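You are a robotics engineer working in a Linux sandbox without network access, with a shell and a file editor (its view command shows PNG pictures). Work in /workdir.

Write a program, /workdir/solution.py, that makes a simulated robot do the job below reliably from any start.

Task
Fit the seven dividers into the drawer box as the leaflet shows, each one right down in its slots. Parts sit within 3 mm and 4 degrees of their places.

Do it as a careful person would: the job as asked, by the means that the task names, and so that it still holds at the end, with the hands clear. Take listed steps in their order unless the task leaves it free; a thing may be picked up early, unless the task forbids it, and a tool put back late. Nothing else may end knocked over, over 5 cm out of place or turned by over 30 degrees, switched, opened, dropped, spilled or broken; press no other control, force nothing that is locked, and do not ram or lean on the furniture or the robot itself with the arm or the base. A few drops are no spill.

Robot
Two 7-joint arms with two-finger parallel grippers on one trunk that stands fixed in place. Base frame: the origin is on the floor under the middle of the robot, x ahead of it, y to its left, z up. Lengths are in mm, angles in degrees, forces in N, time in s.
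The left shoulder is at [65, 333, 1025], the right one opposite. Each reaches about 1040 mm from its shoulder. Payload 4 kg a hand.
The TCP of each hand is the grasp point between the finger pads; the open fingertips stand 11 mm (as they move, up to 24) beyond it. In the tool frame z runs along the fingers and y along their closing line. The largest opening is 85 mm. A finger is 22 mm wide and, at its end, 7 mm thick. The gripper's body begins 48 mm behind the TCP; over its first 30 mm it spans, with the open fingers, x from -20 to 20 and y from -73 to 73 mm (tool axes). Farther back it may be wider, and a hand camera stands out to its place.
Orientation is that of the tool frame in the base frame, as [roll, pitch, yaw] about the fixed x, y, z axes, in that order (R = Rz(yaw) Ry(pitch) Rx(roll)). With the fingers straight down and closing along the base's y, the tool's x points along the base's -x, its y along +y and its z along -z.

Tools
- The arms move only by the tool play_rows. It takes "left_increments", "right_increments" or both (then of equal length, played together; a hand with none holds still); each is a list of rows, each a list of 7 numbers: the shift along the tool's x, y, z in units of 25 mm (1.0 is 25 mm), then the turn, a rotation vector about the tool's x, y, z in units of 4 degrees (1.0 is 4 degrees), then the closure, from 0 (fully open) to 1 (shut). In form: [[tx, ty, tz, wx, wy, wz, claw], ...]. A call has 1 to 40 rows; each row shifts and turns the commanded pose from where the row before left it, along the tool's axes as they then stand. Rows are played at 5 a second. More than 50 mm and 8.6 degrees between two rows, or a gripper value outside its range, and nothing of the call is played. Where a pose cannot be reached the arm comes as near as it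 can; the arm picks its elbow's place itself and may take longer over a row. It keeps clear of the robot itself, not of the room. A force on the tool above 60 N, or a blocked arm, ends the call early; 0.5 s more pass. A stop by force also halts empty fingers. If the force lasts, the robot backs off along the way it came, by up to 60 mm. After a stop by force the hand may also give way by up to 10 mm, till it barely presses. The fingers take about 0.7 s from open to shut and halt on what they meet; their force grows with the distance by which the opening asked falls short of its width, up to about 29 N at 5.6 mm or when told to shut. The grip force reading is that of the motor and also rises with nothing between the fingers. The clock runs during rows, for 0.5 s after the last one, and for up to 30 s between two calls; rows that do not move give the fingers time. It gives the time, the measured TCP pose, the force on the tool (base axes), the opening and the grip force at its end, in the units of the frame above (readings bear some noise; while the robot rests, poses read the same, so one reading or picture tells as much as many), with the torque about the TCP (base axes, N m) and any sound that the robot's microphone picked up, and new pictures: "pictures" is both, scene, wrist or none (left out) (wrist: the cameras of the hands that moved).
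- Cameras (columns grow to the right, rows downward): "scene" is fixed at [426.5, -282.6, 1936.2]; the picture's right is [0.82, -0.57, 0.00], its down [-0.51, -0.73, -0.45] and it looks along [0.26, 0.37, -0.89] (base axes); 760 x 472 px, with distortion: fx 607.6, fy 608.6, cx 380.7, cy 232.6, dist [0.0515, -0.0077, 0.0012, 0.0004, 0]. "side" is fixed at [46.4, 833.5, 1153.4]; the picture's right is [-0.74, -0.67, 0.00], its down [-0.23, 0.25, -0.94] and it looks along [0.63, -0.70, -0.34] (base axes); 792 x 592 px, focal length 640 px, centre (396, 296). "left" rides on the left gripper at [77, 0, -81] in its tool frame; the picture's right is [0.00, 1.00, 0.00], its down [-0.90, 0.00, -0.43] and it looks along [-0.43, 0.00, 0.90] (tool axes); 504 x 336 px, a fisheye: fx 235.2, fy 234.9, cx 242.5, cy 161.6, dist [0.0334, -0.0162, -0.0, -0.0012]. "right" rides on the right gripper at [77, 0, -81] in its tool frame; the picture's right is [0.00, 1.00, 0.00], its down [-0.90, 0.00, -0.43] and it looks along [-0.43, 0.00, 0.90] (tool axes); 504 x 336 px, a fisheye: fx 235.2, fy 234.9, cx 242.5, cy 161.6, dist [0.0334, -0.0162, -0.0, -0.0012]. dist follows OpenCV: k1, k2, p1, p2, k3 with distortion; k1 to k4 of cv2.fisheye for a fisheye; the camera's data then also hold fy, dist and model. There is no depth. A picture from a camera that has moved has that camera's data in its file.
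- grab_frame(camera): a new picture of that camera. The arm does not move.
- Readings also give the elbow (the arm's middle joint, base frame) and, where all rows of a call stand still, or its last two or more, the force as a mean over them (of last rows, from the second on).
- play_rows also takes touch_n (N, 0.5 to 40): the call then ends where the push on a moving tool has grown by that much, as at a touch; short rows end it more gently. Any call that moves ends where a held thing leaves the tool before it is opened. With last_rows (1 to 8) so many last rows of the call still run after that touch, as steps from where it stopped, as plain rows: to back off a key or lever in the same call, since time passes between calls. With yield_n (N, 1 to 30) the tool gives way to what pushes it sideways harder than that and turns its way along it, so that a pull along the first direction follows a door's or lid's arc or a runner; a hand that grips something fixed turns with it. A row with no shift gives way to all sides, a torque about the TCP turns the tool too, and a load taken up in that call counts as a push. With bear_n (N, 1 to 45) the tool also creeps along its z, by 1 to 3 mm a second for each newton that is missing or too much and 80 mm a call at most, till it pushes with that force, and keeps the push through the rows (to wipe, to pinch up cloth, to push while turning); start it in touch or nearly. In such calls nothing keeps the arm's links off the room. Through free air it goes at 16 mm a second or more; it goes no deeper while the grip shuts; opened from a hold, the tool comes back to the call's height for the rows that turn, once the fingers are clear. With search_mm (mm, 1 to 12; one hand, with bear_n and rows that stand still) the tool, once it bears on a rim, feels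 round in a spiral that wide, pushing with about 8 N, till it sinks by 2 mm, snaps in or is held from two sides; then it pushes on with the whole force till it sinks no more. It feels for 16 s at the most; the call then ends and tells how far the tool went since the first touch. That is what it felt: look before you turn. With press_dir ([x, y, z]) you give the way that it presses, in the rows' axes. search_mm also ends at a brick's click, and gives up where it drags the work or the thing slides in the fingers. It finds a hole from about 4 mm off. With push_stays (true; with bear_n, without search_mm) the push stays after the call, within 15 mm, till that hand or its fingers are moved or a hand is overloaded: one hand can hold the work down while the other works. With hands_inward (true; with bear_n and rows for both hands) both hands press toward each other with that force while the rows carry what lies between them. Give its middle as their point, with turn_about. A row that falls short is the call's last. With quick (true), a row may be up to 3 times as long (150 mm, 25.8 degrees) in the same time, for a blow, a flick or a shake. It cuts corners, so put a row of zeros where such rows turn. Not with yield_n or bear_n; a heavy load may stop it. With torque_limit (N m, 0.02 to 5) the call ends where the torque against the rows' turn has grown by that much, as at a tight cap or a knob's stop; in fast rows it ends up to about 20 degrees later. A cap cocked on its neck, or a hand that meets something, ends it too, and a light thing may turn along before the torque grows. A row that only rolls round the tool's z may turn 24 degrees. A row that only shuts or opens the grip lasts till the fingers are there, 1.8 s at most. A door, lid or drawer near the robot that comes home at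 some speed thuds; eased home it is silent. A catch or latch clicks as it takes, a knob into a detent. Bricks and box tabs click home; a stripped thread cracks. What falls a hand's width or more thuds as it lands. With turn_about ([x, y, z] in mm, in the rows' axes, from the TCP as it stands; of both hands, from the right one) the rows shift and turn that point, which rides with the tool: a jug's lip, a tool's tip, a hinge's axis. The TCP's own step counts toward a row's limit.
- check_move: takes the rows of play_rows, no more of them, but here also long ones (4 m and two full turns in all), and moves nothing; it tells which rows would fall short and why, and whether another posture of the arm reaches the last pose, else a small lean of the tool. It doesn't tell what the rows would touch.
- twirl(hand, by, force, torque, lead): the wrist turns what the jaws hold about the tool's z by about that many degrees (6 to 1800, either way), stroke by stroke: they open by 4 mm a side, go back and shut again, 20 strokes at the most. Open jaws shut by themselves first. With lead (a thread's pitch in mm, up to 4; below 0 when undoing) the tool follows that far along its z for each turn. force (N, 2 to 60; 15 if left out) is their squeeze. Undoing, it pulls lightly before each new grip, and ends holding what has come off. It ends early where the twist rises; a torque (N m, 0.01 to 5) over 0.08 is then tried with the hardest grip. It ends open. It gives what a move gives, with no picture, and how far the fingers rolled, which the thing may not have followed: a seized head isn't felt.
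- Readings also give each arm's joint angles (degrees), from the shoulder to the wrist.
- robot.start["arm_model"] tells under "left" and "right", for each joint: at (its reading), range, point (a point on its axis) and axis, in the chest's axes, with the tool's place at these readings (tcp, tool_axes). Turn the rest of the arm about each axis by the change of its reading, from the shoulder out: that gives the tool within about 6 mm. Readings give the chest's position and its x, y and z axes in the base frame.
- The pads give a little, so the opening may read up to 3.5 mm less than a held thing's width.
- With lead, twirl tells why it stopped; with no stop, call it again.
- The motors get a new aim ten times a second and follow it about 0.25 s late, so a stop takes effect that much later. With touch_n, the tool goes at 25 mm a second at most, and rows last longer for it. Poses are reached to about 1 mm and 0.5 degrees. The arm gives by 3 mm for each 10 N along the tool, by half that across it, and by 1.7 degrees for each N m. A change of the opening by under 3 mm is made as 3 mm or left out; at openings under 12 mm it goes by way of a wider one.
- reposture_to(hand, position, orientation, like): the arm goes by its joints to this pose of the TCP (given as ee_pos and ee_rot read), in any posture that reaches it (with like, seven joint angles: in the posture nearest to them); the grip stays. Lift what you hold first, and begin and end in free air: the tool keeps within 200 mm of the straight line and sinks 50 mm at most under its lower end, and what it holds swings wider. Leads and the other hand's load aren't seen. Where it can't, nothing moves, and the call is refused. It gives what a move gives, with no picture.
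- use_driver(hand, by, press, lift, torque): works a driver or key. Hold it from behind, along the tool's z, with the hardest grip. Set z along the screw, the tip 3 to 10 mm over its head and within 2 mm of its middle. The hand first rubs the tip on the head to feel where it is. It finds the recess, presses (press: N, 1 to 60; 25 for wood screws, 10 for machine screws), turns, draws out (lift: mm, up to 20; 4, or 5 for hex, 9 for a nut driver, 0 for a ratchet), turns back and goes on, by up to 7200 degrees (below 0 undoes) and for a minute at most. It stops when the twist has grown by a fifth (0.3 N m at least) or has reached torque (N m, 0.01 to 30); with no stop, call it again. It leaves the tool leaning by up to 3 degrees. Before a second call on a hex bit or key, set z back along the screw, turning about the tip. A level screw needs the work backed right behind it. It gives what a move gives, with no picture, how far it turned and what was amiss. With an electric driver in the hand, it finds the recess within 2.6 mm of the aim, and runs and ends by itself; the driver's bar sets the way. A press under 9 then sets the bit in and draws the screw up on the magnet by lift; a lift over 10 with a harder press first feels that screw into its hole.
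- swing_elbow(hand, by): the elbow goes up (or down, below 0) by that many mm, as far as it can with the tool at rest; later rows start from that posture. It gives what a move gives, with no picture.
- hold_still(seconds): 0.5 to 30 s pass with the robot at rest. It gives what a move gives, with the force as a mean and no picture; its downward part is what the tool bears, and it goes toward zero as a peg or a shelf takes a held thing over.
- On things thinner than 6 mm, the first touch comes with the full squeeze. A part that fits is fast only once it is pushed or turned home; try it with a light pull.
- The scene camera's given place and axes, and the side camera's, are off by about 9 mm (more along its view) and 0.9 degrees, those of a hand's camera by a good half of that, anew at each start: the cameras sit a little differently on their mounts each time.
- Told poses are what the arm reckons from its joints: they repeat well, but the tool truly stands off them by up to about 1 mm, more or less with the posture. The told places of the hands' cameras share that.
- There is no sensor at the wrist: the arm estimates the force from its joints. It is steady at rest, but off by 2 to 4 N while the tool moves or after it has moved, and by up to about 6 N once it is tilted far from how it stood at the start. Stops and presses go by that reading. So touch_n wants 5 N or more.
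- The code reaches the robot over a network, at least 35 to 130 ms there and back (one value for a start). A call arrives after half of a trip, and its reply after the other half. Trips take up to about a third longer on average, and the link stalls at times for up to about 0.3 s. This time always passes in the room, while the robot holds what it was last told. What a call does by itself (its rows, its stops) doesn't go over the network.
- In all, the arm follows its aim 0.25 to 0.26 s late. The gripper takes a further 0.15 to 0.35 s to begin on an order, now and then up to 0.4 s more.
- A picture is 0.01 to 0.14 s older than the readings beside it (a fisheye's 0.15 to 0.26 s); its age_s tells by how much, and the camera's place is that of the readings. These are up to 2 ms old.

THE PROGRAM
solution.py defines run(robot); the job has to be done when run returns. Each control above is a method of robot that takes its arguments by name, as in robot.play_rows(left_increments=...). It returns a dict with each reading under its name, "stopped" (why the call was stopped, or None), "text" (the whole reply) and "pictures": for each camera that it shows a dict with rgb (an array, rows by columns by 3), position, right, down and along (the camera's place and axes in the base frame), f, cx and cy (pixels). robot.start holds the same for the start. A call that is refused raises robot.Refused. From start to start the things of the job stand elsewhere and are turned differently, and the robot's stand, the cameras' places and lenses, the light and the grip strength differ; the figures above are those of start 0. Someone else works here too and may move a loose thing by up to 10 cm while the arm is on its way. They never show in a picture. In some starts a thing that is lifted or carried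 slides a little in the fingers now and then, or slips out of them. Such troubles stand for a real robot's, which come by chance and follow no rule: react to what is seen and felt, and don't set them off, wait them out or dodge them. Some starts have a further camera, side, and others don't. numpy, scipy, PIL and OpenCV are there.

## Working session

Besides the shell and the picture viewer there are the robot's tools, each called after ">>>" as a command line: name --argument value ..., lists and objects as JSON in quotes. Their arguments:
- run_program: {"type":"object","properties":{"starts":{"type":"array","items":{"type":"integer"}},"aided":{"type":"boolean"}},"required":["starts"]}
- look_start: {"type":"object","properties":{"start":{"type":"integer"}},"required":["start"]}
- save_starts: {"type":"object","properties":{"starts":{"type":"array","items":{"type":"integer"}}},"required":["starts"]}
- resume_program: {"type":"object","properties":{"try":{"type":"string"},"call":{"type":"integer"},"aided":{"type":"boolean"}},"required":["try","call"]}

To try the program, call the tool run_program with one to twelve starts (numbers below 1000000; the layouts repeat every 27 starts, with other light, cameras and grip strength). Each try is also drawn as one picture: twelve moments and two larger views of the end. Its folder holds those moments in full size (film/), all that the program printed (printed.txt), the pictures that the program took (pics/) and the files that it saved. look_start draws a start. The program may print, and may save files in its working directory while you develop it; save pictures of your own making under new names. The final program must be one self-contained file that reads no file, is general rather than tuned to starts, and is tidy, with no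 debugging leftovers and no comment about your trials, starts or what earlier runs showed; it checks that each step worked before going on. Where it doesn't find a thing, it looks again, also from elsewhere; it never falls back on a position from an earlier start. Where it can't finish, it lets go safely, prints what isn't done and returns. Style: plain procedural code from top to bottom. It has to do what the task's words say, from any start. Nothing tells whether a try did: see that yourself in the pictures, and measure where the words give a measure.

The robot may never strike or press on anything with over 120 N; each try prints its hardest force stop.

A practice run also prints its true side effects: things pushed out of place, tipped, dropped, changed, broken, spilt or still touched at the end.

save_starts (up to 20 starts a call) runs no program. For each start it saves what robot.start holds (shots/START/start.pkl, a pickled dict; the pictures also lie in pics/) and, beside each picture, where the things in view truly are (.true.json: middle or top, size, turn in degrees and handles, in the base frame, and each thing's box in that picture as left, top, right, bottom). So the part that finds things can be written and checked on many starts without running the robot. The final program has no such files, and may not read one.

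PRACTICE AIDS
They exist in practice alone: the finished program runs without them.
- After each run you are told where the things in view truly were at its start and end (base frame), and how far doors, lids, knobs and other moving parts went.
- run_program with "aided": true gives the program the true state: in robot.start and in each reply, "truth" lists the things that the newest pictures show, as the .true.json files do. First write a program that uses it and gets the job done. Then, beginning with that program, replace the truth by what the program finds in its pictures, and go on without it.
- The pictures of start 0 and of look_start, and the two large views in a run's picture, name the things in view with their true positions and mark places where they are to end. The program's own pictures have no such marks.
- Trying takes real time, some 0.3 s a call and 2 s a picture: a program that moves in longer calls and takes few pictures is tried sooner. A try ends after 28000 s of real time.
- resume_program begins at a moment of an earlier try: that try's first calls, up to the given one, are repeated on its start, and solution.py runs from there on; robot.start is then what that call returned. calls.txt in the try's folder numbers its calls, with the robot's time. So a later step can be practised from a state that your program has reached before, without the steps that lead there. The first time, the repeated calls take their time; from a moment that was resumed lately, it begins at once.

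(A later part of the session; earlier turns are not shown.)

```bash
cd /workdir && sed -n 520,1052p main.py
```

```text
def ring(x0, x1, half):
    corners = [(x0, -half), (x1, -half), (x1, half), (x0, half), (x0, -half)]
    return np.vstack([line(a, b, 20) for a, b in zip(corners, corners[1:])])


def search(shots, probes, hidden_by=(), near=None):
    """Best pose on the table for probes (points, height, colour, weight), and its score."""
    maps = {z: colour_maps(shots, TABLE + z, list(hidden_by)) for z in {p[1] for p in probes}}
    padded = {(z, colour): np.pad(maps[z][colour], 60) for _, z, colour, _ in probes}
    allowed = True if near is None else np.hypot(MAP_X[:, None] - near[0], MAP_Y - near[1]) < near[2]
    best, pose = -np.inf, None
    for yaw in range(-180, 180, 3):
        score, turn = np.zeros((len(MAP_X), len(MAP_Y)), np.float32), frame(rz=yaw)[:2, :2]
        for points, z, colour, weight in probes:
            total = np.zeros_like(score)
            for i, j in np.rint(points @ turn.T / CELL).astype(int) + 60:
                total += padded[z, colour][i:i + len(MAP_X), j:j + len(MAP_Y)]
            score += total * (weight / len(points))
        score = np.where(allowed, score, -np.inf)
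        if score.max() > best:
            i, j = np.unravel_index(score.argmax(), score.shape)
            best, pose = score.max(), frame((MAP_X[i], MAP_Y[j], TABLE), rz=yaw)
    return pose, best / sum(max(p[3], 0) for p in probes)


def box_probes():
    return [(ring(-156, 156, 116), RIM, "wood", 1), (ring(-172, 172, 132), RIM, "wood", -1),
            (line((171, -130), (171, 130)), 80, "green", 0.6)]


def holder_probes(holder):
    probes, top = [], 12 + HEIGHT
    for part in carried_by(holder):
        h, y = part["length"] / 2, part["slot"]
        spine = line((4 - h, y), (h - 4, y))
        ends = np.array([(s * (h + d), y) for s in (-1, 1) for d in (8, 16)])
        probes += [(spine, top - 2, part["wood"], 1), (spine, top - 25, "wood", 1), (ends, top - 2, "wood", -0.7),
                   (np.vstack([spine + (0, 16), spine - (0, 16)]), top - 2, "wood", -1)]
    half = holder["shape"]["limits"][0, 1, 1]
    return probes + [(ring(-25, 25, half - 8), 26, "comb", 1)]


def check_direction(part, shots):
    """Turn the model end for end if the notches show where they would then be."""
    contrast = []
    for sign in (1, -1):
        steps = [0.0]
        for shot in shots:
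            T, scene = seen_from(shot, part), scenery(shot)
            face = np.sign(inv(T)[1, 3]) * THICK / 2
            heights = (12, 17, 21) if part["up"] else (-3, -6, -12, -18)
            q = [apply(T, [(sign * x + dx, face, z) for x in part["notches"] for z in heights]) for dx in (-8, 0, 8)]
            uv = [pixels(shot["picture"], p) for p in q]
            shown = in_picture(shot["picture"], uv[1])
            for p in q:
                shown &= cast(unit(p), scene)[0] > norm(p, axis=1) - 1
            a, b, c = (sample(tones(shot), u[shown]) * [1, 2, 2] for u in uv)
            steps += list(np.minimum(norm(b - a, axis=1), norm(b - c, axis=1)))
        contrast.append(np.mean(steps))
    if contrast[1] > 3 * contrast[0] + 0.1 > 0.1:
        part["T"] = part["T"] @ frame(rz=180)
    return contrast


def fit_box(shots):
    box = S["box"]
    sweep(shots, [box], box, {0: (15, 1), 1: (15, 1), 5: (5, 0.4)})
    return fit(shots, [box], [(box, (5, 5, 0.3, 0.03, 0.03, 2))], (3, 2, 1.5))


def find_box(shots):
    """Fit the box where it is thought to be, or else search the whole table for it."""
    if S["box"]["T"] is not None and fit_box(shots):
        return True
    S["box"]["T"] = search(shots, box_probes())[0]
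    return fit_box(shots)


def fit_holder(holder, shots):
    things = [holder] + carried_by(holder)
    sweep(shots, things, holder, {0: (15, 1), 1: (12, 0.75), 5: (5, 0.4)})
    for part in things[1:]:
        sweep(shots, [part], part, {0: (25, 1)})
    return fit(shots, things, [(holder, (1, 2, 0.2, 0, 0, 1))] + [(p, (3, 0.3, 0, 1, 0, 0.3)) for p in things[1:]], (3, 2, 1.5))


def overview(shift=0):
    """Three pictures from high up that cover the part of the table within reach."""
    y = S["shoulder"]["left"][1]
    return [look_from(hand_pose((x + shift, y + dy, TABLE + 280), 0, 35)) for x, dy in ((690, -100), (690, 170), (640, -380))]


def calibrate(first):
    """Learn how the camera sits on the hand, from pictures of the box from several sides."""
    box, eye, shots = S["box"], S["eye"]["left"], [first]
    free = [(box, (10, 10, 2, 0.1, 0.1, 2)), (eye, (5, 5, 5, 0.6, 0.6, 0.6))]
    for dx, dy, yaw, tilt in ((40, 0, 0, 35), (-60, 30, 90, 20), (-30, 0, 0, 5), (-60, -30, -90, 20)):
        shots.append(look_from(within_reach(hand_pose(box["T"][:3, 3] + (dx, dy, 180), yaw, tilt))))
        fit(shots, [box], free, (12, 8, 5, 3))
    return fit(shots, [box], free, (3, 2, 1.5))


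def survey():
    """Find the box, the holders with their dividers, and the free room on the table."""
    box, holders = S["box"], [h for h in S["holders"] if carried_by(h)]
    for shift in (0, -60, 40):
        shots = overview(shift)
        for holder in holders:
            holder["T"] = None
        if not S.get("calibrated"):
            S["eye"]["left"]["T"], box["T"] = MOUNT, search(shots, box_probes())[0]
            fit(shots, [box], [(box, (15, 15, 0.3, 0.03, 0.03, 3))], (10, 8, 5, 3))
            S["calibrated"] = calibrate(shots[0])
        if not S["calibrated"] or not find_box(shots):
            continue
        found = True
        for holder in sorted(holders, key=lambda h: -sum(p["length"] for p in carried_by(h))):
            known = [box] + [p for p in S["parts"] if where(p) is not None]
            holder["T"] = search(shots, holder_probes(holder), known)[0]
            close = [look_from(pose) for pose in holder_views(holder)]
            found &= fit_holder(holder, close) and all(part["agree"] > SURE for part in carried_by(holder))
            for part in carried_by(holder):
                check_direction(part, close[1:])
        if found:
            map_table(shots)
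            return True
    return False


def within_reach(pose):
    while slack(pose) < 30 and norm(S["shoulder"]["left"][:2] - pose[:2, 3]) > 300:
        pose[:2, 3] += 10 * unit(S["shoulder"]["left"][:2] - pose[:2, 3])
    return pose


def holder_views(holder):
    """One view along the dividers and one of their faces."""
    along = (heading(holder["T"]) + 90) % 180 - 90
    across = along + np.copysign(90, holder["T"][1, 3] - S["shoulder"]["left"][1])
    place = holder["T"][:3, 3]
    return [within_reach(hand_pose(place + (0, 0, 170), along, 33)),
            within_reach(hand_pose(apply(frame(place, rz=across), (-125, 0, 135)), np.clip(across, -80, 80), 40))]


def map_table(shots):
    """Keep, for each cell, the distance to the table's edge and to whatever else stands on it."""
    known, plain, busy = [S["box"]] + S["holders"] + S["parts"], False, False
    for shot in shots:
        image = tones(shot)
        ink = cv2.morphologyEx(image[..., 0].astype(np.float32), cv2.MORPH_BLACKHAT, np.ones((5, 5), np.uint8))
        odd = (np.hypot(image[..., 1], image[..., 2]) > 0.22) | (image[..., 0] < -1.0) | (ink > 0.25)
        cells = from_above(shot, odd[..., None].astype(float), TABLE, known)[..., 0]
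        sure = ~ndimage.binary_dilation(np.isnan(cells), iterations=3)
        plain, busy = plain | (cells < 0.1), busy | (sure & (cells > 0.5))
    labels, _ = ndimage.label(ndimage.binary_opening(plain, iterations=3))
    sizes = np.bincount(labels.ravel())
    cells = np.argwhere((labels > 0) & (sizes[labels] > 0.15 * sizes[1:].max()))
    top = cv2.fillConvexPoly(np.zeros(plain.shape, np.uint8), cv2.convexHull(cells[:, ::-1].astype(np.int32)), 1)
    S["edge"] = CELL * ndimage.distance_transform_edt(top)
    busy = ndimage.binary_opening(busy & (S["edge"] > 20), np.ones((2, 2)))
    S["clutter"] = CELL * ndimage.distance_transform_edt(~busy) - 32


# ---------------------------------------------------------------- bringing the box within reach

def grasps(part):
    """Ways to take the divider by its faces from above: (pose in its frame, how awkward it is)."""
    ways = []
    for side in (1, -1):
        for tilt in range(0, 46, 5):
            spot = (part["spot"] - side * 11 * np.sin(np.radians(tilt)), 0, HEIGHT / 2 - 5 + tilt / 8)
            ways.append((hand_pose(spot, 90 - 90 * side, tilt), abs(tilt - 25) / 10 + max(tilt - 30, 0) ** 2 / 40))
    return ways


def strain(room):
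    return np.where(room < 12, 1000 + 12 - room, np.maximum(45 - room, 0) ** 2 / 100)


def grasp_costs(part, boxes):
    """Cost of each grasp for each pose of the box; over 1000 where the arm cannot do it."""
    costs, lift = [], frame((0, 0, CARRY - TABLE - 55))
    for grasp, awkward in grasps(part):
        pick, seat = where(part) @ grasp, part["seat"] @ grasp
        room = min(slack(pick), slack(lift @ pick)), np.minimum(slack(boxes @ seat), slack(boxes @ (lift @ seat)))
        costs.append(awkward + strain(room[0]) / 2 + strain(room[1]))
    return np.array(costs)


def look_up(field, points):
    i = np.clip(np.rint((points[..., 0] - MAP_X[0]) / CELL).astype(int), 0, len(MAP_X) - 1)
    j = np.clip(np.rint((points[..., 1] - MAP_Y[0]) / CELL).astype(int), 0, len(MAP_Y) - 1)
    return field[i, j]


def free_room():
    """For each cell, the distance to the nearest thing other than the box."""
    taken = np.zeros(S["clutter"].shape, bool)
    for thing in S["holders"] + [p for p in S["parts"] if p["on"] is not S["box"] and not isinstance(p["on"], str)]:
        if where(thing) is not None:
            points = apply(where(thing), thing["shape"]["points"])
            cells = np.rint((points[:, 1::-1] - [MAP_Y[0], MAP_X[0]]) / CELL).astype(np.int32)
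            taken |= cv2.fillConvexPoly(np.zeros(taken.shape, np.uint8), cv2.convexHull(cells), 1) > 0
    signed = ndimage.distance_transform_edt(~taken) - ndimage.distance_transform_edt(taken)
    return np.minimum(S["clutter"], CELL * signed)


def plan_box(parts):
    """Poses that slide the box, clear of other things, to where these dividers can all be fitted."""
    steps = np.arange(-200, 101, 10), np.arange(-120, 121, 10), np.arange(0, 360, 5)
    dx, dy, turn = (g.ravel() for g in np.meshgrid(*steps, indexing="ij"))
    boxes = np.tile(np.eye(4), (len(dx), 1, 1))
    boxes[:, :3, :3] = Rotation.from_euler("z", (heading(S["box"]["T"]) + turn)[:, None], degrees=True).as_matrix()
    boxes[:, :3, 3] = S["box"]["T"][:3, 3] + np.c_[dx, dy, 0 * dx]
    room, clearance = free_room(), np.inf
    for point in np.vstack([ring(-162, 162, 122), line((180, -135), (180, 135)), [(162, 135), (162, -135), (206, 0)]]):
        clearance = np.minimum(clearance, look_up(room, boxes[:, :2, :2] @ point + boxes[:, :2, 3]))
    support = look_up(S["edge"], boxes[:, :2, 3])
    toll = 1 + np.maximum(30 - clearance, 0) ** 2 / 30 + np.maximum(120 - support, 0) ** 2 / 100
    toll += 300 * (clearance < 4) + 1e4 * (support < 75)
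    index = np.arange(len(dx)).reshape([len(s) for s in steps])
    links = []
    for way in np.ndindex(3, 3, 3):
        way = np.array(way) - 1
        if tuple(way) > (0, 0, 0):
            a, b = index.ravel(), np.roll(index, -way, (0, 1, 2)).ravel()
            inside = (np.abs(dx[a] - dx[b]) < 11) & (np.abs(dy[a] - dy[b]) < 11)
            links.append((a[inside], b[inside], (norm(way * [10, 10, 14]) * (toll[a] + toll[b]) / 2)[inside]))
    a, b, length = (np.concatenate(column) for column in zip(*links))
    start = np.nonzero((dx == 0) & (dy == 0) & (turn == 0))[0][0]
    graph = sparse.csr_matrix((length, (a, b)), (len(dx), len(dx)))
    effort, before = dijkstra(graph, directed=False, indices=start, return_predecessors=True)
    cost = effort / 60 + 2 * (effort > 0) + np.maximum(35 - clearance, 0) / 5 + np.maximum(150 - support, 0) / 4
    for part in parts:
        cost += grasp_costs(part, boxes).min(0)
    path = [cost.argmin()]
    while path[-1] != start:
        path.append(before[path[-1]])
    path = np.array(path[::-1])
    track = np.c_[dx[path], dy[path], np.unwrap(turn[path], period=360)].astype(float)
    track[1:-1] = (track[:-2] + track[1:-1] + track[2:]) / 3
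    return [frame((x, y, 0)) @ S["box"]["T"] @ frame(rz=t) for x, y, t in track]


def wall_grasps():
    """Ways to pinch a wall of the box between its slots: (pose in the box's frame, thickness)."""
    spots = [(x, y, RIM, 0, 12) for x in (-45, 15, 72, -115) for y in (116, -116)]
    spots += [(-156, y, RIM, 90, 12) for y in (-7, 70, -78)] + [(171, y, 88, 90, 18) for y in (45, -45)]
    return [(frame((x, y, z), rz=along + flip) @ hand_pose((-11 * np.sin(np.radians(tilt)), 0, tilt / 5 - 12), 0, tilt), thick)
            for x, y, z, along, thick in spots for flip in (0, 180) for tilt in (10, 20, 30)]


def drag_box(path):
    """Pinch a wall and slide the box along the path, as far as this hold reaches and the box follows."""
    box, room, choices = S["box"], free_room(), []
    for grasp, thick in wall_grasps():
        poses = np.array(path) @ grasp
        fine = np.minimum(slack(poses), look_up(room, poses[:, :2, 3]) - 15)
        fine[0] = min(fine[0], slack(raised(poses[0], CARRY - poses[0, 2, 3])), look_up(room, poses[0, :2, 3]) - 30)
        count = np.argmin(np.r_[fine > 12, False])
        if count > 1:
            choices.append((count + min(fine[:count].min(), 40) / 20 - norm(grasp[:2, 3]) / 30, count, grasp, thick))
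    if not choices:
        return False
    _, count, grasp, thick = max(choices, key=lambda c: c[0])
    S["closure"]["left"] = 1 - (thick + 20) / 85
    before = box["T"]
    if not fit_box([look_from(raised(before @ grasp, 75))]) or box_gap(before) > 6:
        return False
    held, done = move(box["T"] @ grasp, step=8, touch_n=12) and abs(grip(0) - thick) < 4, 1
    # Taking some of the box's weight lets it turn with less twist on the fingers.
    held = held and move(raised(S["aim"]["left"], 4), step=4, rest=0)
    while held and done < count:
        leg = path[done:min(done + 3, count)]
        poses = [raised(a @ twist(s * untwist(inv(a) @ b)) @ grasp, 4) for a, b in zip(path[done - 1:], leg) for s in (1 / 3, 2 / 3, 1)]
        held = play(poses, touch_n=25) and abs(opening() - thick) < 2.5
        box["T"], done = flat(tool_pose() @ inv(grasp), box["T"][2, 3]), done + len(leg)
    move(flat(box["T"], box["T"][2, 3]) @ grasp if done > 1 else tool_pose(), step=4, rest=0)
    grip(thick + 20)
    move(raised(S["aim"]["left"], 50), step=15, rest=0)
    return find_box([look_from(box_view())])


def flat(T, z):
    return frame((T[0, 3], T[1, 3], z), rz=heading(T))


def box_gap(pose):
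    """How far the box's corners are from where this pose has them."""
    corners = [(x, y, 0) for x in (-162, 180) for y in (-130, 130)]
    return norm(apply(S["box"]["T"], corners) - apply(pose, corners), axis=1).max()


def box_view(dx=0, dy=0):
    return within_reach(hand_pose(S["box"]["T"][:3, 3] + (dx - 10, dy, 175), 0, 25))


def bring_box(parts):
    """Slide and turn the box where the arm would otherwise be stretched too far."""
    for tries in range(8):
        now = sum(grasp_costs(part, S["box"]["T"]).min() for part in parts)
        if now < 1.5 * len(parts):
            break
        path = plan_box(parts)
        gain = now - sum(grasp_costs(part, path[-1]).min() for part in parts)
        if gain < 4 + 6 * tries + 25 * (len(parts) < len(LEAFLET)):
            break
        if not drag_box(path):
            return False
    return True


# ---------------------------------------------------------------- fitting a divider

def squared(T):
    """A pose in the hand as the flat pads leave it: midway between them and parallel to them."""
    side = 0 if T[1, 1] < 0 else 180
    along = T[:3, 0] * (1 if side == 0 else -1)
    return frame((T[0, 3], 0, T[2, 3]), ry=np.degrees(np.arctan2(-along[2], along[0]))) @ frame(rx=180) @ frame(rz=side)


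def holding():
    return abs(opening() - THICK) < 2.5


def droop(part):
    """How far the held divider seems to hang below where it was gripped, by the hand's own camera."""
    kept, shot = part["T"], take_shot()
    sweep([shot], [part], part, {2: (32, 1)}, doubt=0)
    fit([shot], [part], [(part, (1, 0.3, 3, 0, 0, 0.2))], (2, 1.5))
    shift, part["T"] = (inv(kept) @ part["T"])[2, 3], kept
    return -shift


def pick(part):
    """Take the divider out of its holder; if it slides in the fingers, set it down in its slot and grip again."""
    holder, costs = part["on"], grasp_costs(part, S["box"]["T"])
    if costs.min() > 1000:
        return False
    grasp = grasps(part)[costs.argmin()][0]
    S["closure"]["left"] = 1 - 26 / 85
    for _ in range(2):
        before = where(part)
        if not fit_holder(holder, [look_from(raised(before @ grasp, 65))]) or part["agree"] < SURE:
            return False
        if norm(where(part)[:3, 3] - before[:3, 3]) < 4:
            break
    part["home"], stand = (holder, part["T"]), flat(where(part), where(part)[2, 3])
    for tries in range(3):
        if not move(stand @ grasp, step=8, touch_n=10) or abs(grip(0) - THICK) > 2.5:
            break
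        part["T"], part["on"] = squared(inv(tool_pose()) @ stand), "left"
        gripped = droop(part)
        move(raised(stand @ grasp, CARRY - (stand @ grasp)[2, 3]), step=6, picture=True)
        if holding() and (tries == 2 or droop(part) - gripped < 12):
            return True
        part["on"], part["T"] = part["home"]
        if not holding():
            break
        move(stand @ grasp, step=8, touch_n=8)
        play([tool_pose()], rest=0)
        grip(14)
    grip(26)
    return False


def put_back(part):
    """Stand the held divider in its holder again."""
    holder, slot = part["home"]
    travel(raised(S["aim"]["left"], max(CARRY - S["aim"]["left"][2, 3], 0)))
    park_right()
    goal = flat(holder["T"] @ slot, TABLE + 12 + HEIGHT / 2) @ inv(part["T"])
    fit_holder(holder, [look_from(raised(goal, CARRY - goal[2, 3]))])
    move(flat(holder["T"] @ slot, TABLE + 9 + HEIGHT / 2) @ inv(part["T"]), step=8, touch_n=8)
    release(part, holder, slot)


def seat_error(part):
    """The divider's pose relative to its seat."""
    return untwist(inv(S["box"]["T"] @ part["seat"]) @ where(part))


def hand_over_seat(part, height, aside=(0, 0)):
    return S["box"]["T"] @ part["seat"] @ frame((*aside, height)) @ inv(part["T"])


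def park_right():
    if S.get("watching", True):
        unwind(hand_pose((420, -480, TABLE + 280), 20, 25), "right")
        S["watching"] = False


def watch(place):
    """Aim the right hand's camera at the face of a divider with this pose."""
    choices = []
    for yaw in range(30, 91, 5):
        pose = hand_pose(place[:3, 3], yaw, 66) @ frame((-10, 0, -200))
        askew = abs((yaw - heading(place)) % 180 - 90)
        choices.append((strain(slack(pose, "right")) + max(askew, 30) + abs(yaw - 60) / 5, pose))
    S["closure"]["right"], S["watching"] = 0.0, True
    travel(min(choices, key=lambda c: c[0])[1], "right")


def two_views():
    """Pictures from above and from the side, with the box fitted to both; None if the box is not where it was."""
    above, side = take_shot("left"), take_shot("right")
    side["hands"] = above["hands"]
    if not fit_box([above]):
        return None
    fit([side], [S["box"]], [(S["eye"]["right"], (5, 5, 5, 0.6, 0.6, 0.6))], (12, 8, 5, 3, 2))
    return [above, side]


def sight(part):
    """Measure the box and how the divider sits in the fingers."""
    shots = two_views()
    if not shots:
        return False
    kept = part["T"]
    free = [(S["box"], (1, 1, 0.3, 0.03, 0.03, 0.3)), (S["eye"]["right"], (2, 2, 2, 0.3, 0.3, 0.3)), (part, (2, 0.3, 2, 0.2, 1, 0.2))]
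    for along, down, lean in ((12, 14, 6), (22, 34, 15)):
        sweep(shots, [part], part, {0: (along, 1), 2: (down, 1), 4: (lean, 130 / part["length"])}, reach=60)
        sweep(shots, [part], part, {0: (4, 0.75), 2: (4, 0.75), 4: (3, 100 / part["length"])})
        fit(shots, [S["box"], part], free, (2, 1.5, 1.5))
        if part["agree"] > SURE:
            return True
        part["T"] = kept
    return False


def lower_corners(part):
    return [(s * part["length"] / 2, 0, -HEIGHT / 2) for s in (-1, 1)]


def heights(part):
    """How high the divider's two ends are over the floor of the box."""
    return apply(inv(S["box"]["T"]) @ where(part), lower_corners(part))[:, 2] - FLOOR


def settle(goal, part):
    """Nudge the hand till the divider's ends are over their aim; the joints stick a little."""
    ends = apply(part["T"], lower_corners(part))
    for _ in range(6):
        if norm((apply(tool_pose(), ends) - apply(goal, ends))[:, :2], axis=1).max() < 0.7:
            return
        play([S["aim"]["left"] @ twist(0.7 * untwist(inv(tool_pose()) @ goal))])


def insert(part):
    """Lower the held divider into its slots, right down to the floor."""
    depth, high = RIM - FLOOR, CARRY - TABLE - RIM + 5
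    if not travel(hand_over_seat(part, high)):
        return False
    watch(S["box"]["T"] @ part["seat"] @ frame((0, 0, 55)))
    for aside in ((0, 0), (0, 0), (1.3, 0), (-1.3, 0), (0, 1.3), (0, -1.3)):
        if not holding():
            return False
        if sight(part):
            if slack(hand_over_seat(part, 0)) < 5 or not move(hand_over_seat(part, depth + 20, aside), step=10, rest=0, touch_n=10):
                return False
            move(hand_over_seat(part, depth + 3, aside), step=5, touch_n=10)
            settle(hand_over_seat(part, depth + 3, aside), part)
            if move(raised(S["aim"]["left"], -15), step=4, touch_n=9) and sight(part) and heights(part).max() < depth - 6:
                move(raised(S["aim"]["left"], -heights(part).mean() - 4), step=5, touch_n=12)
                if heights(part).max() < 15 or not holding():
                    return True
            move(raised(tool_pose(), depth + 25 - heights(part).min()), step=8)
        else:
            move(raised(tool_pose(), 15), step=8)
    return False


def release(part, carrier, place):
    part["on"], part["T"] = carrier, place
    play([tool_pose()], rest=0)
    grip(20)
    move(raised(S["aim"]["left"], CARRY - S["aim"]["left"][2, 3]), step=12)


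def seated(part):
    """Look whether the divider is right down in its slots; press it down where it is not."""
    grasp = inv(where(part)) @ raised(S["aim"]["left"], where(part)[2, 3] + HEIGHT / 2 - S["aim"]["left"][2, 3])
    for _ in range(3):
        shots, part["T"] = two_views(), part["seat"]
        if not shots:
            return False
        sweep(shots, [part], part, {2: (34, 0.75), 4: (8, 100 / part["length"])}, reach=60)
        fit(shots, [part], [(part, (0.3, 0.5, 2, 0.5, 1, 0.3))], (2, 1.5, 1.5))
        if part["agree"] < SURE or heights(part).max() < 2.5:
            break
        if move(where(part) @ grasp, step=8, touch_n=10) and abs(grip(0) - THICK) < 2.5:
            move(S["box"]["T"] @ part["seat"] @ frame((0, 0, -7)) @ grasp, step=4, touch_n=25)
        release(part, S["box"], part["T"])
    return part["agree"] > SURE and heights(part).max() < 2.5


def inspect():
    """The dividers that are not seen in their places, in two pictures from above."""
    shots = [look_from(box_view(dx, dy)) for dx, dy in ((30, 60), (-30, -60))]
    find_box(shots)
    parts = carried_by(S["box"])
    if parts:
        fit(shots, parts, [(p, (0.5, 0.5, 2, 0.5, 0.2, 0.3)) for p in parts], (3, 2, 1.5))
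    return [p for p in S["parts"] if p["on"] is not S["box"] or p["agree"] < SURE or heights(p).mean() > 3]


def run(robot):
    set_up(robot)
    park_right()
    unwind(hand_pose((600, 300, TABLE + 300), 0, 20), "left")
    waiting, known, setbacks = list(S["parts"]), False, 0
    while waiting and setbacks < 10:
        part = waiting[0]
        park_right()
        if not known and not survey():
            break
        known = bring_box(waiting) and (pick(part) or pick(part)) and insert(part)
        if known:
            release(part, S["box"], part["seat"])
            known = seated(part)
            waiting.remove(part)
        elif part["on"] == "left" and holding():
            put_back(part)
        elif part["on"] == "left":
            part["on"], part["T"] = part["home"]
            grip(26)
        setbacks += not known
    park_right()
    missing = inspect() if S.get("calibrated") else waiting
    travel(hand_pose((560, 300, TABLE + 300), 0, 20))
    print("Not done: " + ", ".join(p["name"] for p in missing) if missing else "All seven dividers are down in their slots.")
```

```bash
cd /workdir && cat lg.sh devtail.py devwrap.py rep.py t6.py mont.py build.sh
```

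```text
#!/bin/bash
# lg.sh RUNNO [START] [pattern] : condensed logs
for d in runs/$1_start${2:-*}; do echo "== $d"; grep -E "${3:-STOP|SOUND|False|drag_box|survey|end cpu}" $d/log.txt | grep -v "  fit#" | cut -c1-${W:-170}; done


# ---- dev hooks
import time as _time, pickle as _pickle, traceback as _tb
np.set_printoptions(precision=1, suppress=True, linewidth=220)
_LOG = open("log.txt", "w"); _N = [0, 0]
def _log(*a):
    print("%d|%.0f|" % (_N[0], S["reply"]["t"]), *a, file=_LOG, flush=True)
def _nm(t):
    return t.get("name", "box" if t is S["box"] else "holder")[:11] if "shape" in t else "eye"
def _overlay(shot, targets):
    s = 2; im = cv2.resize(shot["picture"]["rgb"][..., ::-1], None, fx=s, fy=s, interpolation=cv2.INTER_CUBIC)
    scene = scenery(shot)
    for t in targets:
        P, uv, n, step = outline(shot, t, scene)
        if not len(P): continue
        at, w = find_edges(shot, uv, n, step, 1.5)
        for p, ww, rr in zip(uv, w, norm(at - uv, axis=1)):
            c = (255, 0, 0) if ww == 0 else (0, 200, 0) if rr < .45 else (0, 255, 255) if rr < .9 else (0, 0, 255)
            cv2.circle(im, tuple(int(round(x * 16)) for x in (p + .5) * s - .5), 18, c, -1, cv2.LINE_AA, 4)
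    return im
_fit = fit
def fit(shots, targets, free, reaches=(5, 3, 2, 1.5)):
    before = [t["T"] for t, _ in free]
    r = _fit(shots, targets, free, reaches)
    if reaches[-1] <= 2:
        _N[1] += 1
        cv2.imwrite("fit%03d.jpg" % _N[1], np.hstack([_overlay(s, targets) for s in shots[-2:]]), [1, 88])
        _log("  fit#%d" % _N[1], " ".join("%s %.2f" % (_nm(t), t["agree"]) for t in targets), "|", " ".join("%s" % untwist(inv(b) @ t["T"]) for b, (t, _) in zip(before, free)))
    return r
def _wrap(name, show=lambda r, *a, **k: r):
    f = globals()[name]
    def g(*a, **k):
        r = f(*a, **k)
        _log(name, a[0]["name"] if a and isinstance(a[0], dict) and "name" in a[0] else "", show(r, *a, **k))
        return r
    globals()[name] = g
def _xy(T): return np.array([T[0, 3], T[1, 3], heading(T)])
#WRAPS
_REC = open("replies.pkl", "wb")
def _keep(name, k, r):
    r = dict(r)
    r["pictures"] = {}
    _pickle.dump((name, k, r), _REC); _REC.flush()
import sys as _sys
_SH = open("shots.pkl", "wb"); _take = take_shot
def take_shot(camera="left"):
    shot = _take(camera); f = _sys._getframe(1); stack = []; part = None
    while f and len(stack) < 8:
        if f.f_code.co_name != "g": stack.append(f.f_code.co_name)
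        if part is None and isinstance(f.f_locals.get("part"), dict): part = f.f_locals["part"]["name"]
        f = f.f_back
    things = [S["box"]] + S["holders"] + S["parts"] + [S["eye"]["left"], S["eye"]["right"]]
    idx = lambda on: on if on is None or isinstance(on, str) else [i for i, t in enumerate(things) if t is on][0]
    _pickle.dump(dict(call=_N[0], stack=stack, part=part, camera=camera, state=[(t["T"], idx(t["on"])) for t in things],
                      reply={k: v for k, v in S["reply"].items() if k != "pictures"},
                      picture=dict(shot["picture"], rgb=cv2.imencode(".png", shot["picture"]["rgb"])[1])), _SH); _SH.flush()
    return shot
_run = run
def run(robot):
    class Spy:
        Refused = robot.Refused; start = robot.start
        def __getattr__(self, name):
            def call(**k):
                r = getattr(robot, name)(**k); _N[0] += 1; _keep(name, k, r)
                if r.get("stopped"): _log("STOP", r["stopped"].split(";")[0][11:], r.get("left_ee_pos"), r.get("left_contact_force"))
                snd = [l for l in r.get("text", "").split("\n") if "sound" in l or "heard" in l]
                if snd: _log("SOUND", snd)
                if "truth" in r and r.get("pictures"):
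                    for t in [t for t in r["truth"] if "yaw" in t and "tilt" in t]:
                        key = (t["name"], tuple(t["centre"]), t["yaw"], t["tilt"])
                        if key not in _SEEN:
                            _SEEN.add(key); _log("   truth", key[0], *["%d" % v for v in (*key[1], key[2], key[3])])
                return r
            return call
    _SEEN = set(); _keep("start", {}, robot.start)
    try: _run(Spy())
    finally: _log("end cpu %.0f" % _time.process_time())
_wrap("search", lambda r, *a, **k: (_xy(r[0]), round(float(r[1]), 2)))
_wrap("check_direction", lambda r, *a: np.round(r, 2).tolist())
_wrap("plan_box", lambda r, *a: (len(r), _xy(r[0]), _xy(r[-1])))
_wrap("drag_box", lambda r, *a: (r, _xy(S["box"]["T"])))
_wrap("map_table", lambda r, *a: cv2.imwrite("map%d.png" % _N[0], np.dstack([np.clip(S["edge"], 0, 255), np.clip(free_room() * 4, 0, 255), 255 * (free_room() <= 0)]).astype(np.uint8)[::-1, ::-1]))
_wrap("pick", lambda r, p: "%s %s %s" % (r, attitude(tool_pose()), np.round(S["reply"]["left_joint angles"])))
_wrap("sight", lambda r, p: "%s %.2f %s" % (r, p.get("agree", 0), seat_error(p)))
_wrap("settle", lambda r, g, p: seat_error(p))
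_wrap("insert"); _wrap("survey")
_wrap("inspect", lambda r: " ".join("%.1f/%.2f" % (heights(p).mean(), p["agree"]) for p in carried_by(S["box"])))
_wrap("seated", lambda r, p: "%s %.2f %s" % (r, p.get("agree", 0), heights(p)))
_wrap("droop", lambda r, p: "%.1f %.2f" % (r, p["agree"])); _wrap("put_back"); _wrap("find_box")
"""offline replay of a recorded run: rep.replay(rundir, stop_fit=N) -> module with state at that time"""
import pickle, cv2, numpy as np, importlib.util, os, sys
def records(d):
    out=[]
    with open(d+'/replies.pkl','rb') as f:
        while True:
            try: n,k,r=pickle.load(f)
            except EOFError: return out
            for p in r['pictures'].values(): p['rgb']=cv2.imdecode(p['rgb'],1)
            out.append((n,k,r))
class Stop(Exception): pass
class Fake:
    class Refused(Exception): pass
    def __init__(s,recs): s.recs=recs; s.i=0; s.start=recs[0][2]
    def __getattr__(s,name):
        def call(**k):
            s.i+=1
            if s.i>=len(s.recs) or s.recs[s.i][0]!=name: raise Stop((s.i,name))
            return s.recs[s.i][2]
        return call
def load(path='main.py'):
    sp=importlib.util.spec_from_file_location('m',path); m=importlib.util.module_from_spec(sp); sp.loader.exec_module(m); return m
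def shots(d):
    out=[]
    with open(d+'/shots.pkl','rb') as f:
        while True:
            try: r=pickle.load(f)
            except EOFError: return out
            r['picture']['rgb']=cv2.imdecode(r['picture']['rgb'],1); out.append(r)
def begin(m,d):
    R=records(d); m.set_up(Fake(R)); return R, shots(d)
def restore(m,rec):
    S=m.S; things=[S["box"]]+S["holders"]+S["parts"]+[S["eye"]["left"],S["eye"]["right"]]
    for t,(T,on) in zip(things,rec['state']): t["T"],t["on"]=T,(things[on] if isinstance(on,int) else on)
    S["reply"]=dict(rec['reply'],pictures={rec['camera']:rec['picture']})
    return ([p for p in S["parts"] if p["name"]==rec['part']]+[None])[0]
def shot(m,rec):
    keep=m.S["reply"]; m.S["reply"]=dict(rec['reply'],pictures={rec['camera']:rec['picture']}); s=m.take_shot(rec['camera']); m.S["reply"]=keep; return s
# top-view-only in-hand estimate vs two-view estimate; agree at wrong poses
import rep, numpy as np, sys
np.set_printoptions(precision=1, suppress=True, linewidth=200)
m=rep.load(); S=m.S
for st in (4,11,1,6):
    R,SH=rep.begin(m,'runs/012_start%d'%st); done=set()
    for k,rec in enumerate(SH):
        if rec['stack'][:2]==['two_views','sight'] and rec['camera']=='left' and rec['part'] not in done:
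            done.add(rec['part']); part=rep.restore(m,rec); T0=part["T"]
            above,side=rep.shot(m,rec),rep.shot(m,SH[k+1]); side["hands"]=above["hands"]
            m.fit_box([above]); m.fit([side],[S["box"]],[(S["eye"]["right"],(5,5,5,.6,.6,.6))],(12,8,5,3,2))
            m.sweep([above],[part],part,{2:(32,1),4:(6,100/part["length"])}); m.fit([above],[part],[(part,(1,.3,2,.2,.5,.2))],(2,1.5))
            a=m.untwist(m.inv(T0)@part["T"])[[0,2,4]]; ag=part["agree"]; part["T"]=T0
            m.sweep([above,side],[part],part,{0:(12,1),2:(32,1),4:(10,130/part["length"])},reach=50)
            m.sweep([above,side],[part],part,{0:(4,.75),2:(4,.75),4:(3,100/part["length"])})
            m.fit([above,side],[part],[(part,(2,.3,2,.2,1,.2))],(2,1.5))
            b=m.untwist(m.inv(T0)@part["T"])[[0,2,4]]; ag2=part["agree"]
            part["T"]=part["T"]@m.frame((5,0,-8)); m.fit([side],[part],[(part,(2,.3,2,.2,1,.2))],(2,1.5))
            print(st,part["name"][:11],'top',a,'%.2f'%ag,'both',b,'%.2f'%ag2,'wrong %.2f'%part["agree"])
import cv2,sys,numpy as np
def mont(files,out,cols=2,s=1.5):
    ims=[cv2.imread(f) if isinstance(f,str) else f for f in files]
    ims=[cv2.resize(i,None,fx=s,fy=s,interpolation=cv2.INTER_CUBIC) for i in ims]
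    H=max(i.shape[0] for i in ims); W=max(i.shape[1] for i in ims)
    ims=[cv2.copyMakeBorder(i,0,H-i.shape[0],0,W-i.shape[1],cv2.BORDER_CONSTANT) for i in ims]
    while len(ims)%cols: ims.append(ims[0]*0)
    cv2.imwrite(out,np.vstack([np.hstack(ims[i:i+cols]) for i in range(0,len(ims),cols)]))
if __name__=='__main__':
    d=sys.argv[1]
    mont([f'{d}/pics/{x}.png' for x in sys.argv[4:]],'v/a.png',int(sys.argv[2]),float(sys.argv[3]))
#!/bin/bash
cd /workdir
{ cat main.py; sed '/#WRAPS/r devwrap.py' devtail.py; } > solution.py
python3 -m py_compile solution.py
```

```bash
cd /workdir && W=150 ./lg.sh 015 13 'STOP|SOUND|pick|droop|survey|drag_box|put_back|truth.*short' | head -70; grep -n "" runs/015_start13/log.txt | sed -n '/pick light short divider False/,+12p' | cut -c1-220 | head -50
```

```text
== runs/015_start13
7|25|    truth dark short divider 708 -147 755 -19 0
7|25|    truth light short divider 736 -67 755 -19 0
20|90| survey  True
38|139| drag_box  (True, array([ 648.6,  250. , -119.3]))
43|152| droop light long divider 12.6 0.86
44|159| droop light long divider 13.0 0.82
44|159| pick light long divider True [-11.7   0.1 -24.8] [-27.  48.  -6.  71. -15.  42.  45.]
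66|215| droop dark long divider 18.6 0.81
67|221| droop dark long divider 20.9 0.77
67|221| pick dark long divider True [-11.9   0.1 -25. ] [-24.  44.  -5.  80. -17.  36.  45.]
89|278| droop first cross divider 11.3 0.86
90|284| droop first cross divider 13.6 0.95
90|284| pick first cross divider True [-19.    0.2 -25.1] [34. 54. 11. 58. -6. 44. -7.]
112|337|    truth light short divider 735 -68 755 -19 0
112|337| droop second cross divider 7.9 0.95
113|343| droop second cross divider 11.6 0.95
113|343| pick second cross divider True [-19.2  -0.  -25. ] [ 42.  58.  14.  51.  -6.  48. -14.]
136|395| droop bridge divider 7.5 0.85
137|401| droop bridge divider 11.0 0.79
137|401| pick bridge divider True [-11.9  -0.1 -25. ] [-33.  51. -10.  66. -12.  45.  47.]
159|452|    truth light short divider 735 -68 756 -19 0
159|452| droop light short divider 14.1 0.73
160|452| STOP row 16 (left hand): the held thing left the tool [734.1, -67.4, 845.6] [-1.7, 0.6, 0.2]
160|452|    truth light short divider 769 -80 756 -20 2
161|457| pick light short divider False [-19.4   0.1 -25. ] [ 37.  59.  10.  52.  -5.  44. -11.]
164|459|    truth light short divider 770 -80 756 -20 0
164|461| pick light short divider False [-19.4   0.  -25. ] [ 36.  60.  10.  52.  -4.  44. -11.]
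178|510| survey  True
181|517| pick light short divider False [-19.6  -0.4 -25. ] [ 32.  61.  -0.  49.   8.  46. -17.]
184|521| pick light short divider False [-19.6  -0.4 -25. ] [ 32.  61.  -0.  49.   7.  46. -17.]
191|546| survey  True
194|553| pick light short divider False [-19.3  -0.1 -25. ] [ 30.  62.  -8.  47.  16.  48. -21.]
197|557| pick light short divider False [-19.3  -0.6 -24.9] [ 29.  62.  -8.  47.  16.  47. -21.]
204|581| survey  True
210|595|    truth light short divider 769 -80 756 -20 0
210|595| droop light short divider 13.1 0.69
211|595|    truth light short divider 769 -80 853 -20 0
211|601| droop light short divider 15.6 0.77
211|601| pick light short divider True [-19.8  -0.1 -29.9] [ 28.  61. -13.  46.  24.  46. -24.]
214|611|    truth light short divider 713 231 853 -29 0
219|620|    truth light short divider 713 231 787 -29 0
225|631|    truth light short divider 713 231 750 -29 0
233|651|    truth dark short divider 708 -147 756 -19 0
233|651| droop dark short divider 18.7 0.41
234|651|    truth dark short divider 708 -147 853 -19 0
234|657| droop dark short divider 14.8 0.83
234|657| pick dark short divider True [-19.1   0.  -25. ] [ 36.  61. -11.  43.  23.  54. -30.]
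237|668|    truth dark short divider 536 198 853 -29 0
243|677|    truth dark short divider 537 198 786 -29 0
243|677|    truth light short divider 713 231 749 -29 0
245|677| STOP row 14 (left hand): the force on the tool changed by as much as was asked [528.5, 202.5, 771.8] [-3.6, -0.4, 4.3]
249|688|    truth dark short divider 537 198 749 -29 0
172:161|457| pick light short divider False [-19.4   0.1 -25. ] [ 37.  59.  10.  52.  -5.  44. -11.]
173:164|459|    truth light short divider 770 -80 756 -20 0
174:164|461|   fit#69 holder 0.87 light short 0.24 dark short  0.90 | [-0.2  0.3  0.   0.   0.  -0.1] [-0.  -0.  -0.   0.1 -0.  -0.1] [-0.1 -0.   0.  -0.2 -0.   0. ]
175:164|461| pick light short divider False [-19.4   0.  -25. ] [ 36.  60.  10.  52.  -4.  44. -11.]
176:168|476|   fit#70 box 0.94 | [-0.   0.  -0.   0.   0.  -0.1]
177:168|476| find_box  True
178:168|476| search  (array([736., -88., -27.]), 0.61)
179:171|485|   fit#71 holder 0.88 light short 0.61 dark short  0.96 | [-2.9 -1.4 -0.1  0.   0.   3. ] [ 4.5 -0.2  0.  -0.1  0.  -0.1] [ 0.1  0.2  0.  -0.5  0.   0. ]
180:171|485| check_direction light short divider [0.21, 0.03]
181:171|485| check_direction dark short divider [0.8, 0.04]
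182:175|501|   fit#72 box 0.95 | [ 0.6  0.5 -0.1 -0.   0.   0. ]
183:175|501| find_box  True
184:175|501| search  (array([736., -88., -27.]), 0.62)
191:181|517| pick light short divider False [-19.6  -0.4 -25. ] [ 32.  61.  -0.  49.   8.  46. -17.]
192:184|521|   fit#75 holder 0.88 light short 0.53 dark short  0.98 | [-0.1  0.  -0.   0.   0.   0.1] [ 2.1  0.  -0.  -0.1 -0.  -0.1] [-0.1  0.  -0.  -0.2  0.  -0. ]
193:184|521| pick light short divider False [-19.6  -0.4 -25. ] [ 32.  61.  -0.  49.   7.  46. -17.]
194:188|536|   fit#76 box 0.94 | [ 0.1 -0.2 -0.1  0.   0.  -0. ]
195:188|536| find_box  True
196:188|536| search  (array([736., -88., -27.]), 0.61)
197:191|546|   fit#77 holder 0.90 light short 0.70 dark short  0.97 | [-2.9 -1.4 -0.1  0.   0.   3. ] [ 2.4 -0.1  0.   0.4 -0.   0. ] [ 0.3  0.1  0.  -0.3 -0.  -0. ]
198:191|546| check_direction light short divider [0.26, 0.03]
199:191|546| check_direction dark short divider [0.63, 0.04]
200:191|546| map_table  True
201:191|546| survey  True
202:194|553|   fit#78 holder 0.88 light short 0.50 dark short  1.00 | [-0.2  0.4  0.   0.   0.  -0.1] [ 0.   0.  -0.  -0.2 -0.  -0. ] [ 0.4 -0.1  0.   0.4  0.  -0.1]
203:194|553| pick light short divider False [-19.3  -0.1 -25. ] [ 30.  62.  -8.  47.  16.  48. -21.]
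205:197|557| pick light short divider False [-19.3  -0.6 -24.9] [ 29.  62.  -8.  47.  16.  47. -21.]
206:201|572|   fit#80 box 0.95 | [-0.1 -0.  -0.   0.   0.  -0. ]
207:201|572| find_box  True
208:201|572| search  (array([736., -88., -27.]), 0.61)
209:204|581|   fit#81 holder 0.85 light short 0.90 dark short  0.95 | [-3.7 -0.9 -0.1  0.   0.   2.9] [ 4.1 -0.  -0.   0.2  0.  -0. ] [ 0.3  0.1  0.  -0.8  0.   0.1]
210:204|581| check_direction light short divider [0.47, 0.02]
211:204|581| check_direction dark short divider [0.64, 0.05]
212:204|581| map_table  True
213:204|581| survey  True
214:207|589|   fit#82 holder 0.79 light short 0.92 dark short  0.96 | [-0.6  0.1  0.   0.   0.  -0.3] [ 0.5  0.   0.  -0.1 -0.  -0. ] [ 0.  -0.   0.   0.3  0.  -0. ]
215:210|595|    truth light short divider 769 -80 756 -20 0
216:210|595|   fit#83 light short 0.69 | [-0.  -0.  -0.1 -0.   0.  -0. ]
217:210|595| droop light short divider 13.1 0.69
```

```bash
cd /workdir && tail -40 runs/015_start19/log.txt | cut -c1-200; ls runs/015_start19 runs/015_start19/film
```

```text
137|405|   fit#57 bridge divi 1.00 | [-0.   0.   0.3  0.  -0.   0.1]
137|405| droop bridge divider 8.7 1.00
137|405| pick bridge divider True [ -1.3  -0.1 -24.8] [-33.  48. -14.  73.  -2.  38.  29.]
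138|405| STOP row 5 (left hand): the held thing left the tool [692.0, 473.0, 874.1] [1.2, 2.5, -2.5]
138|405| SOUND ['heard: thud']
138|406| insert bridge divider False
140|408|    truth bridge divider 709 519 749 -1 90
142|421|   fit#58 box 0.97 | [ 0.4 -0.2 -0.1  0.   0.   0. ]
142|421| find_box  True
142|421| search  (array([720., -60.,  18.]), 0.68)
145|431|   fit#59 holder 0.88 light short 0.95 dark short  0.99 | [ 0.1 -0.5 -0.3  0.   0.   0.1] [-0.3  0.1 -0.  -0.7  0.   0.1] [ 0.   0.1  0.  -0.3  0.  -0. ]
145|431| check_direction light short divider [0.78, 0.05]
145|431| check_direction dark short divider [0.45, 0.04]
145|431| search  (array([ 704.,    4., -159.]), 0.49)
149|446|   fit#60 holder 0.35 bridge divi 0.84 | [-0.3 -0.  -0.   0.   0.   0.2] [ 1.8  0.   0.  -0.3 -0.   0. ]
149|446| check_direction bridge divider [0.46, 0.46]
153|462|   fit#61 box 0.98 | [ 0.2 -0.1  0.1  0.   0.   0. ]
153|462| find_box  True
153|462| search  (array([720., -60.,  18.]), 0.67)
156|473|   fit#62 holder 0.89 light short 0.93 dark short  0.99 | [-0.1  0.1 -0.2  0.   0.   0.1] [ 0.2 -0.1  0.  -0.4  0.  -0. ] [-0.   0.1  0.  -0.  -0.  -0.1]
156|473| check_direction light short divider [0.73, 0.07]
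156|473| check_direction dark short divider [0.38, 0.04]
156|473| search  (array([708., 544., 174.]), 0.47)
160|487|   fit#63 holder 0.86 bridge divi 0.15 | [-0.2 -0.9 -0.1  0.   0.   0.1] [ 1.3  0.2  0.  -1.   0.  -0.1]
160|487| check_direction bridge divider [0.09, 0.09]
164|503|   fit#64 box 0.96 | [-0.3  0.1  0.1  0.   0.  -0.1]
164|503| find_box  True
164|503| search  (array([724., -60.,  18.]), 0.69)
167|514|   fit#65 holder 0.90 light short 0.97 dark short  0.99 | [ 0.2 -0.4 -0.3  0.   0.   0.1] [ 0.   0.1  0.   0.1 -0.  -0. ] [ 0.1 -0.   0.  -0.2 -0.  -0. ]
167|514| check_direction light short divider [0.65, 0.05]
167|514| check_direction dark short divider [0.42, 0.05]
167|514| search  (array([716., 468.,   6.]), 0.48)
171|527|   fit#66 holder 0.44 bridge divi 0.52 | [-0.2  0.5 -0.   0.   0.  -1.5] [-1.3  0.1  0.  -1.1  0.  -0. ]
171|527| check_direction bridge divider [0.02, 0.02]
171|527| survey  False
174|536|   fit#67 box 0.98 | [0.6 0.2 0.1 0.  0.  0. ]
174|536| find_box  True
174|536|   fit#68 light long  0.93 dark long d 0.97 first cross 0.99 second cros 0.93 | [-0.2  0.1  0.2 -0.1 -0.  -0.1] [ 0.   0.   0.  -0.6  0.  -0. ] [ 0.1  0.1  0.   0.  -0.   0. ] [-0.1 -0.  -0.1 
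174|536| inspect  -0.1/0.93 0.2/0.97 -0.5/0.99 -0.3/0.93
175|540| end cpu 51
runs/015_start19:
calls.txt
film
film.png
fit001.jpg
fit002.jpg
fit003.jpg
fit004.jpg
fit005.jpg
fit006.jpg
fit007.jpg
fit008.jpg
fit009.jpg
fit010.jpg
fit011.jpg
fit012.jpg
fit013.jpg
fit014.jpg
fit015.jpg
fit016.jpg
fit017.jpg
fit018.jpg
fit019.jpg
fit020.jpg
fit021.jpg
fit022.jpg
fit023.jpg
fit024.jpg
fit025.jpg
fit026.jpg
fit027.jpg
fit028.jpg
fit029.jpg
fit030.jpg
fit031.jpg
fit032.jpg
fit033.jpg
fit034.jpg
fit035.jpg
fit036.jpg
fit037.jpg
fit038.jpg
fit039.jpg
fit040.jpg
fit041.jpg
fit042.jpg
fit043.jpg
fit044.jpg
fit045.jpg
fit046.jpg
fit047.jpg
fit048.jpg
fit049.jpg
fit050.jpg
fit051.jpg
fit052.jpg
fit053.jpg
fit054.jpg
fit055.jpg
fit056.jpg
fit057.jpg
fit058.jpg
fit059.jpg
fit060.jpg
fit061.jpg
fit062.jpg
fit063.jpg
fit064.jpg
fit065.jpg
fit066.jpg
fit067.jpg
fit068.jpg
log.txt
map20.png
pics
printed.txt
replies.pkl
shots.pkl
solution.py

runs/015_start19/film:
00_0s.png
01_36s.png
02_60s.png
03_89s.png
04_115s.png
05_150s.png
06_183s.png
07_238s.png
08_306s.png
09_385s.png
10_456s.png
11_541s.png
```

```bash
cd /workdir && ls runs/015_start19/pics | tail -32 | tr '\n' ' '; sed -n '134,141p' runs/015_start19/calls.txt | cut -c1-250; for s in 2 4 5 9 11 12 14 17 19 20 25; do grep -H -E "left the tool|SOUND" runs/015_start$s/log.txt | cut -c1-170; done;  grep -H -E "left the tool" runs/01[234]_start*/log.txt | cut -c1-170
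```

```text
187_left.json 187_left.png 188_left.json 188_left.png 190_left.json 190_left.png 191_left.json 191_left.png 193_left.json 193_left.png 195_left.json 195_left.png 198_left.json 198_left.png 200_left.json 200_left.png 201_left.json 201_left.png 202_left.json 202_left.png 203_left.json 203_left.png 206_left.json 206_left.png 208_left.json 208_left.png 210_left.json 210_left.png 212_left.json 212_left.png 214_left.json 214_left.png 134 396.6 s play_rows
135 398.4 s play_rows
136 398.6 s grab_frame
137 404.6 s play_rows
138 406.3 s play_rows
139 407.9 s play_rows
140 411.5 s play_rows
141 415.1 s play_rows
runs/015_start19/log.txt:138|405| STOP row 5 (left hand): the held thing left the tool [692.0, 473.0, 874.1] [1.2, 2.5, -2.5]
runs/015_start19/log.txt:138|405| SOUND ['heard: thud']
runs/012_start11/log.txt:126|376| STOP stopped in row 18 (left hand): the held thing left the tool; the commanded pose is now the measured one [649.8, 62.7, 999.0] [1.6, 
runs/012_start17/log.txt:158|422| STOP stopped in row 6 (left hand): the held thing left the tool; the commanded pose is now the measured one [686.1, -46.6, 863.0] [-1.0,
runs/012_start2/log.txt:114|303| STOP stopped in row 5 (left hand): the held thing left the tool; the commanded pose is now the measured one [654.0, -102.7, 855.5] [-1.7,
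runs/012_start4/log.txt:157|403| STOP stopped in row 16 (left hand): the held thing left the tool; the commanded pose is now the measured one [652.7, 98.9, 1000.5] [2.3, 
```

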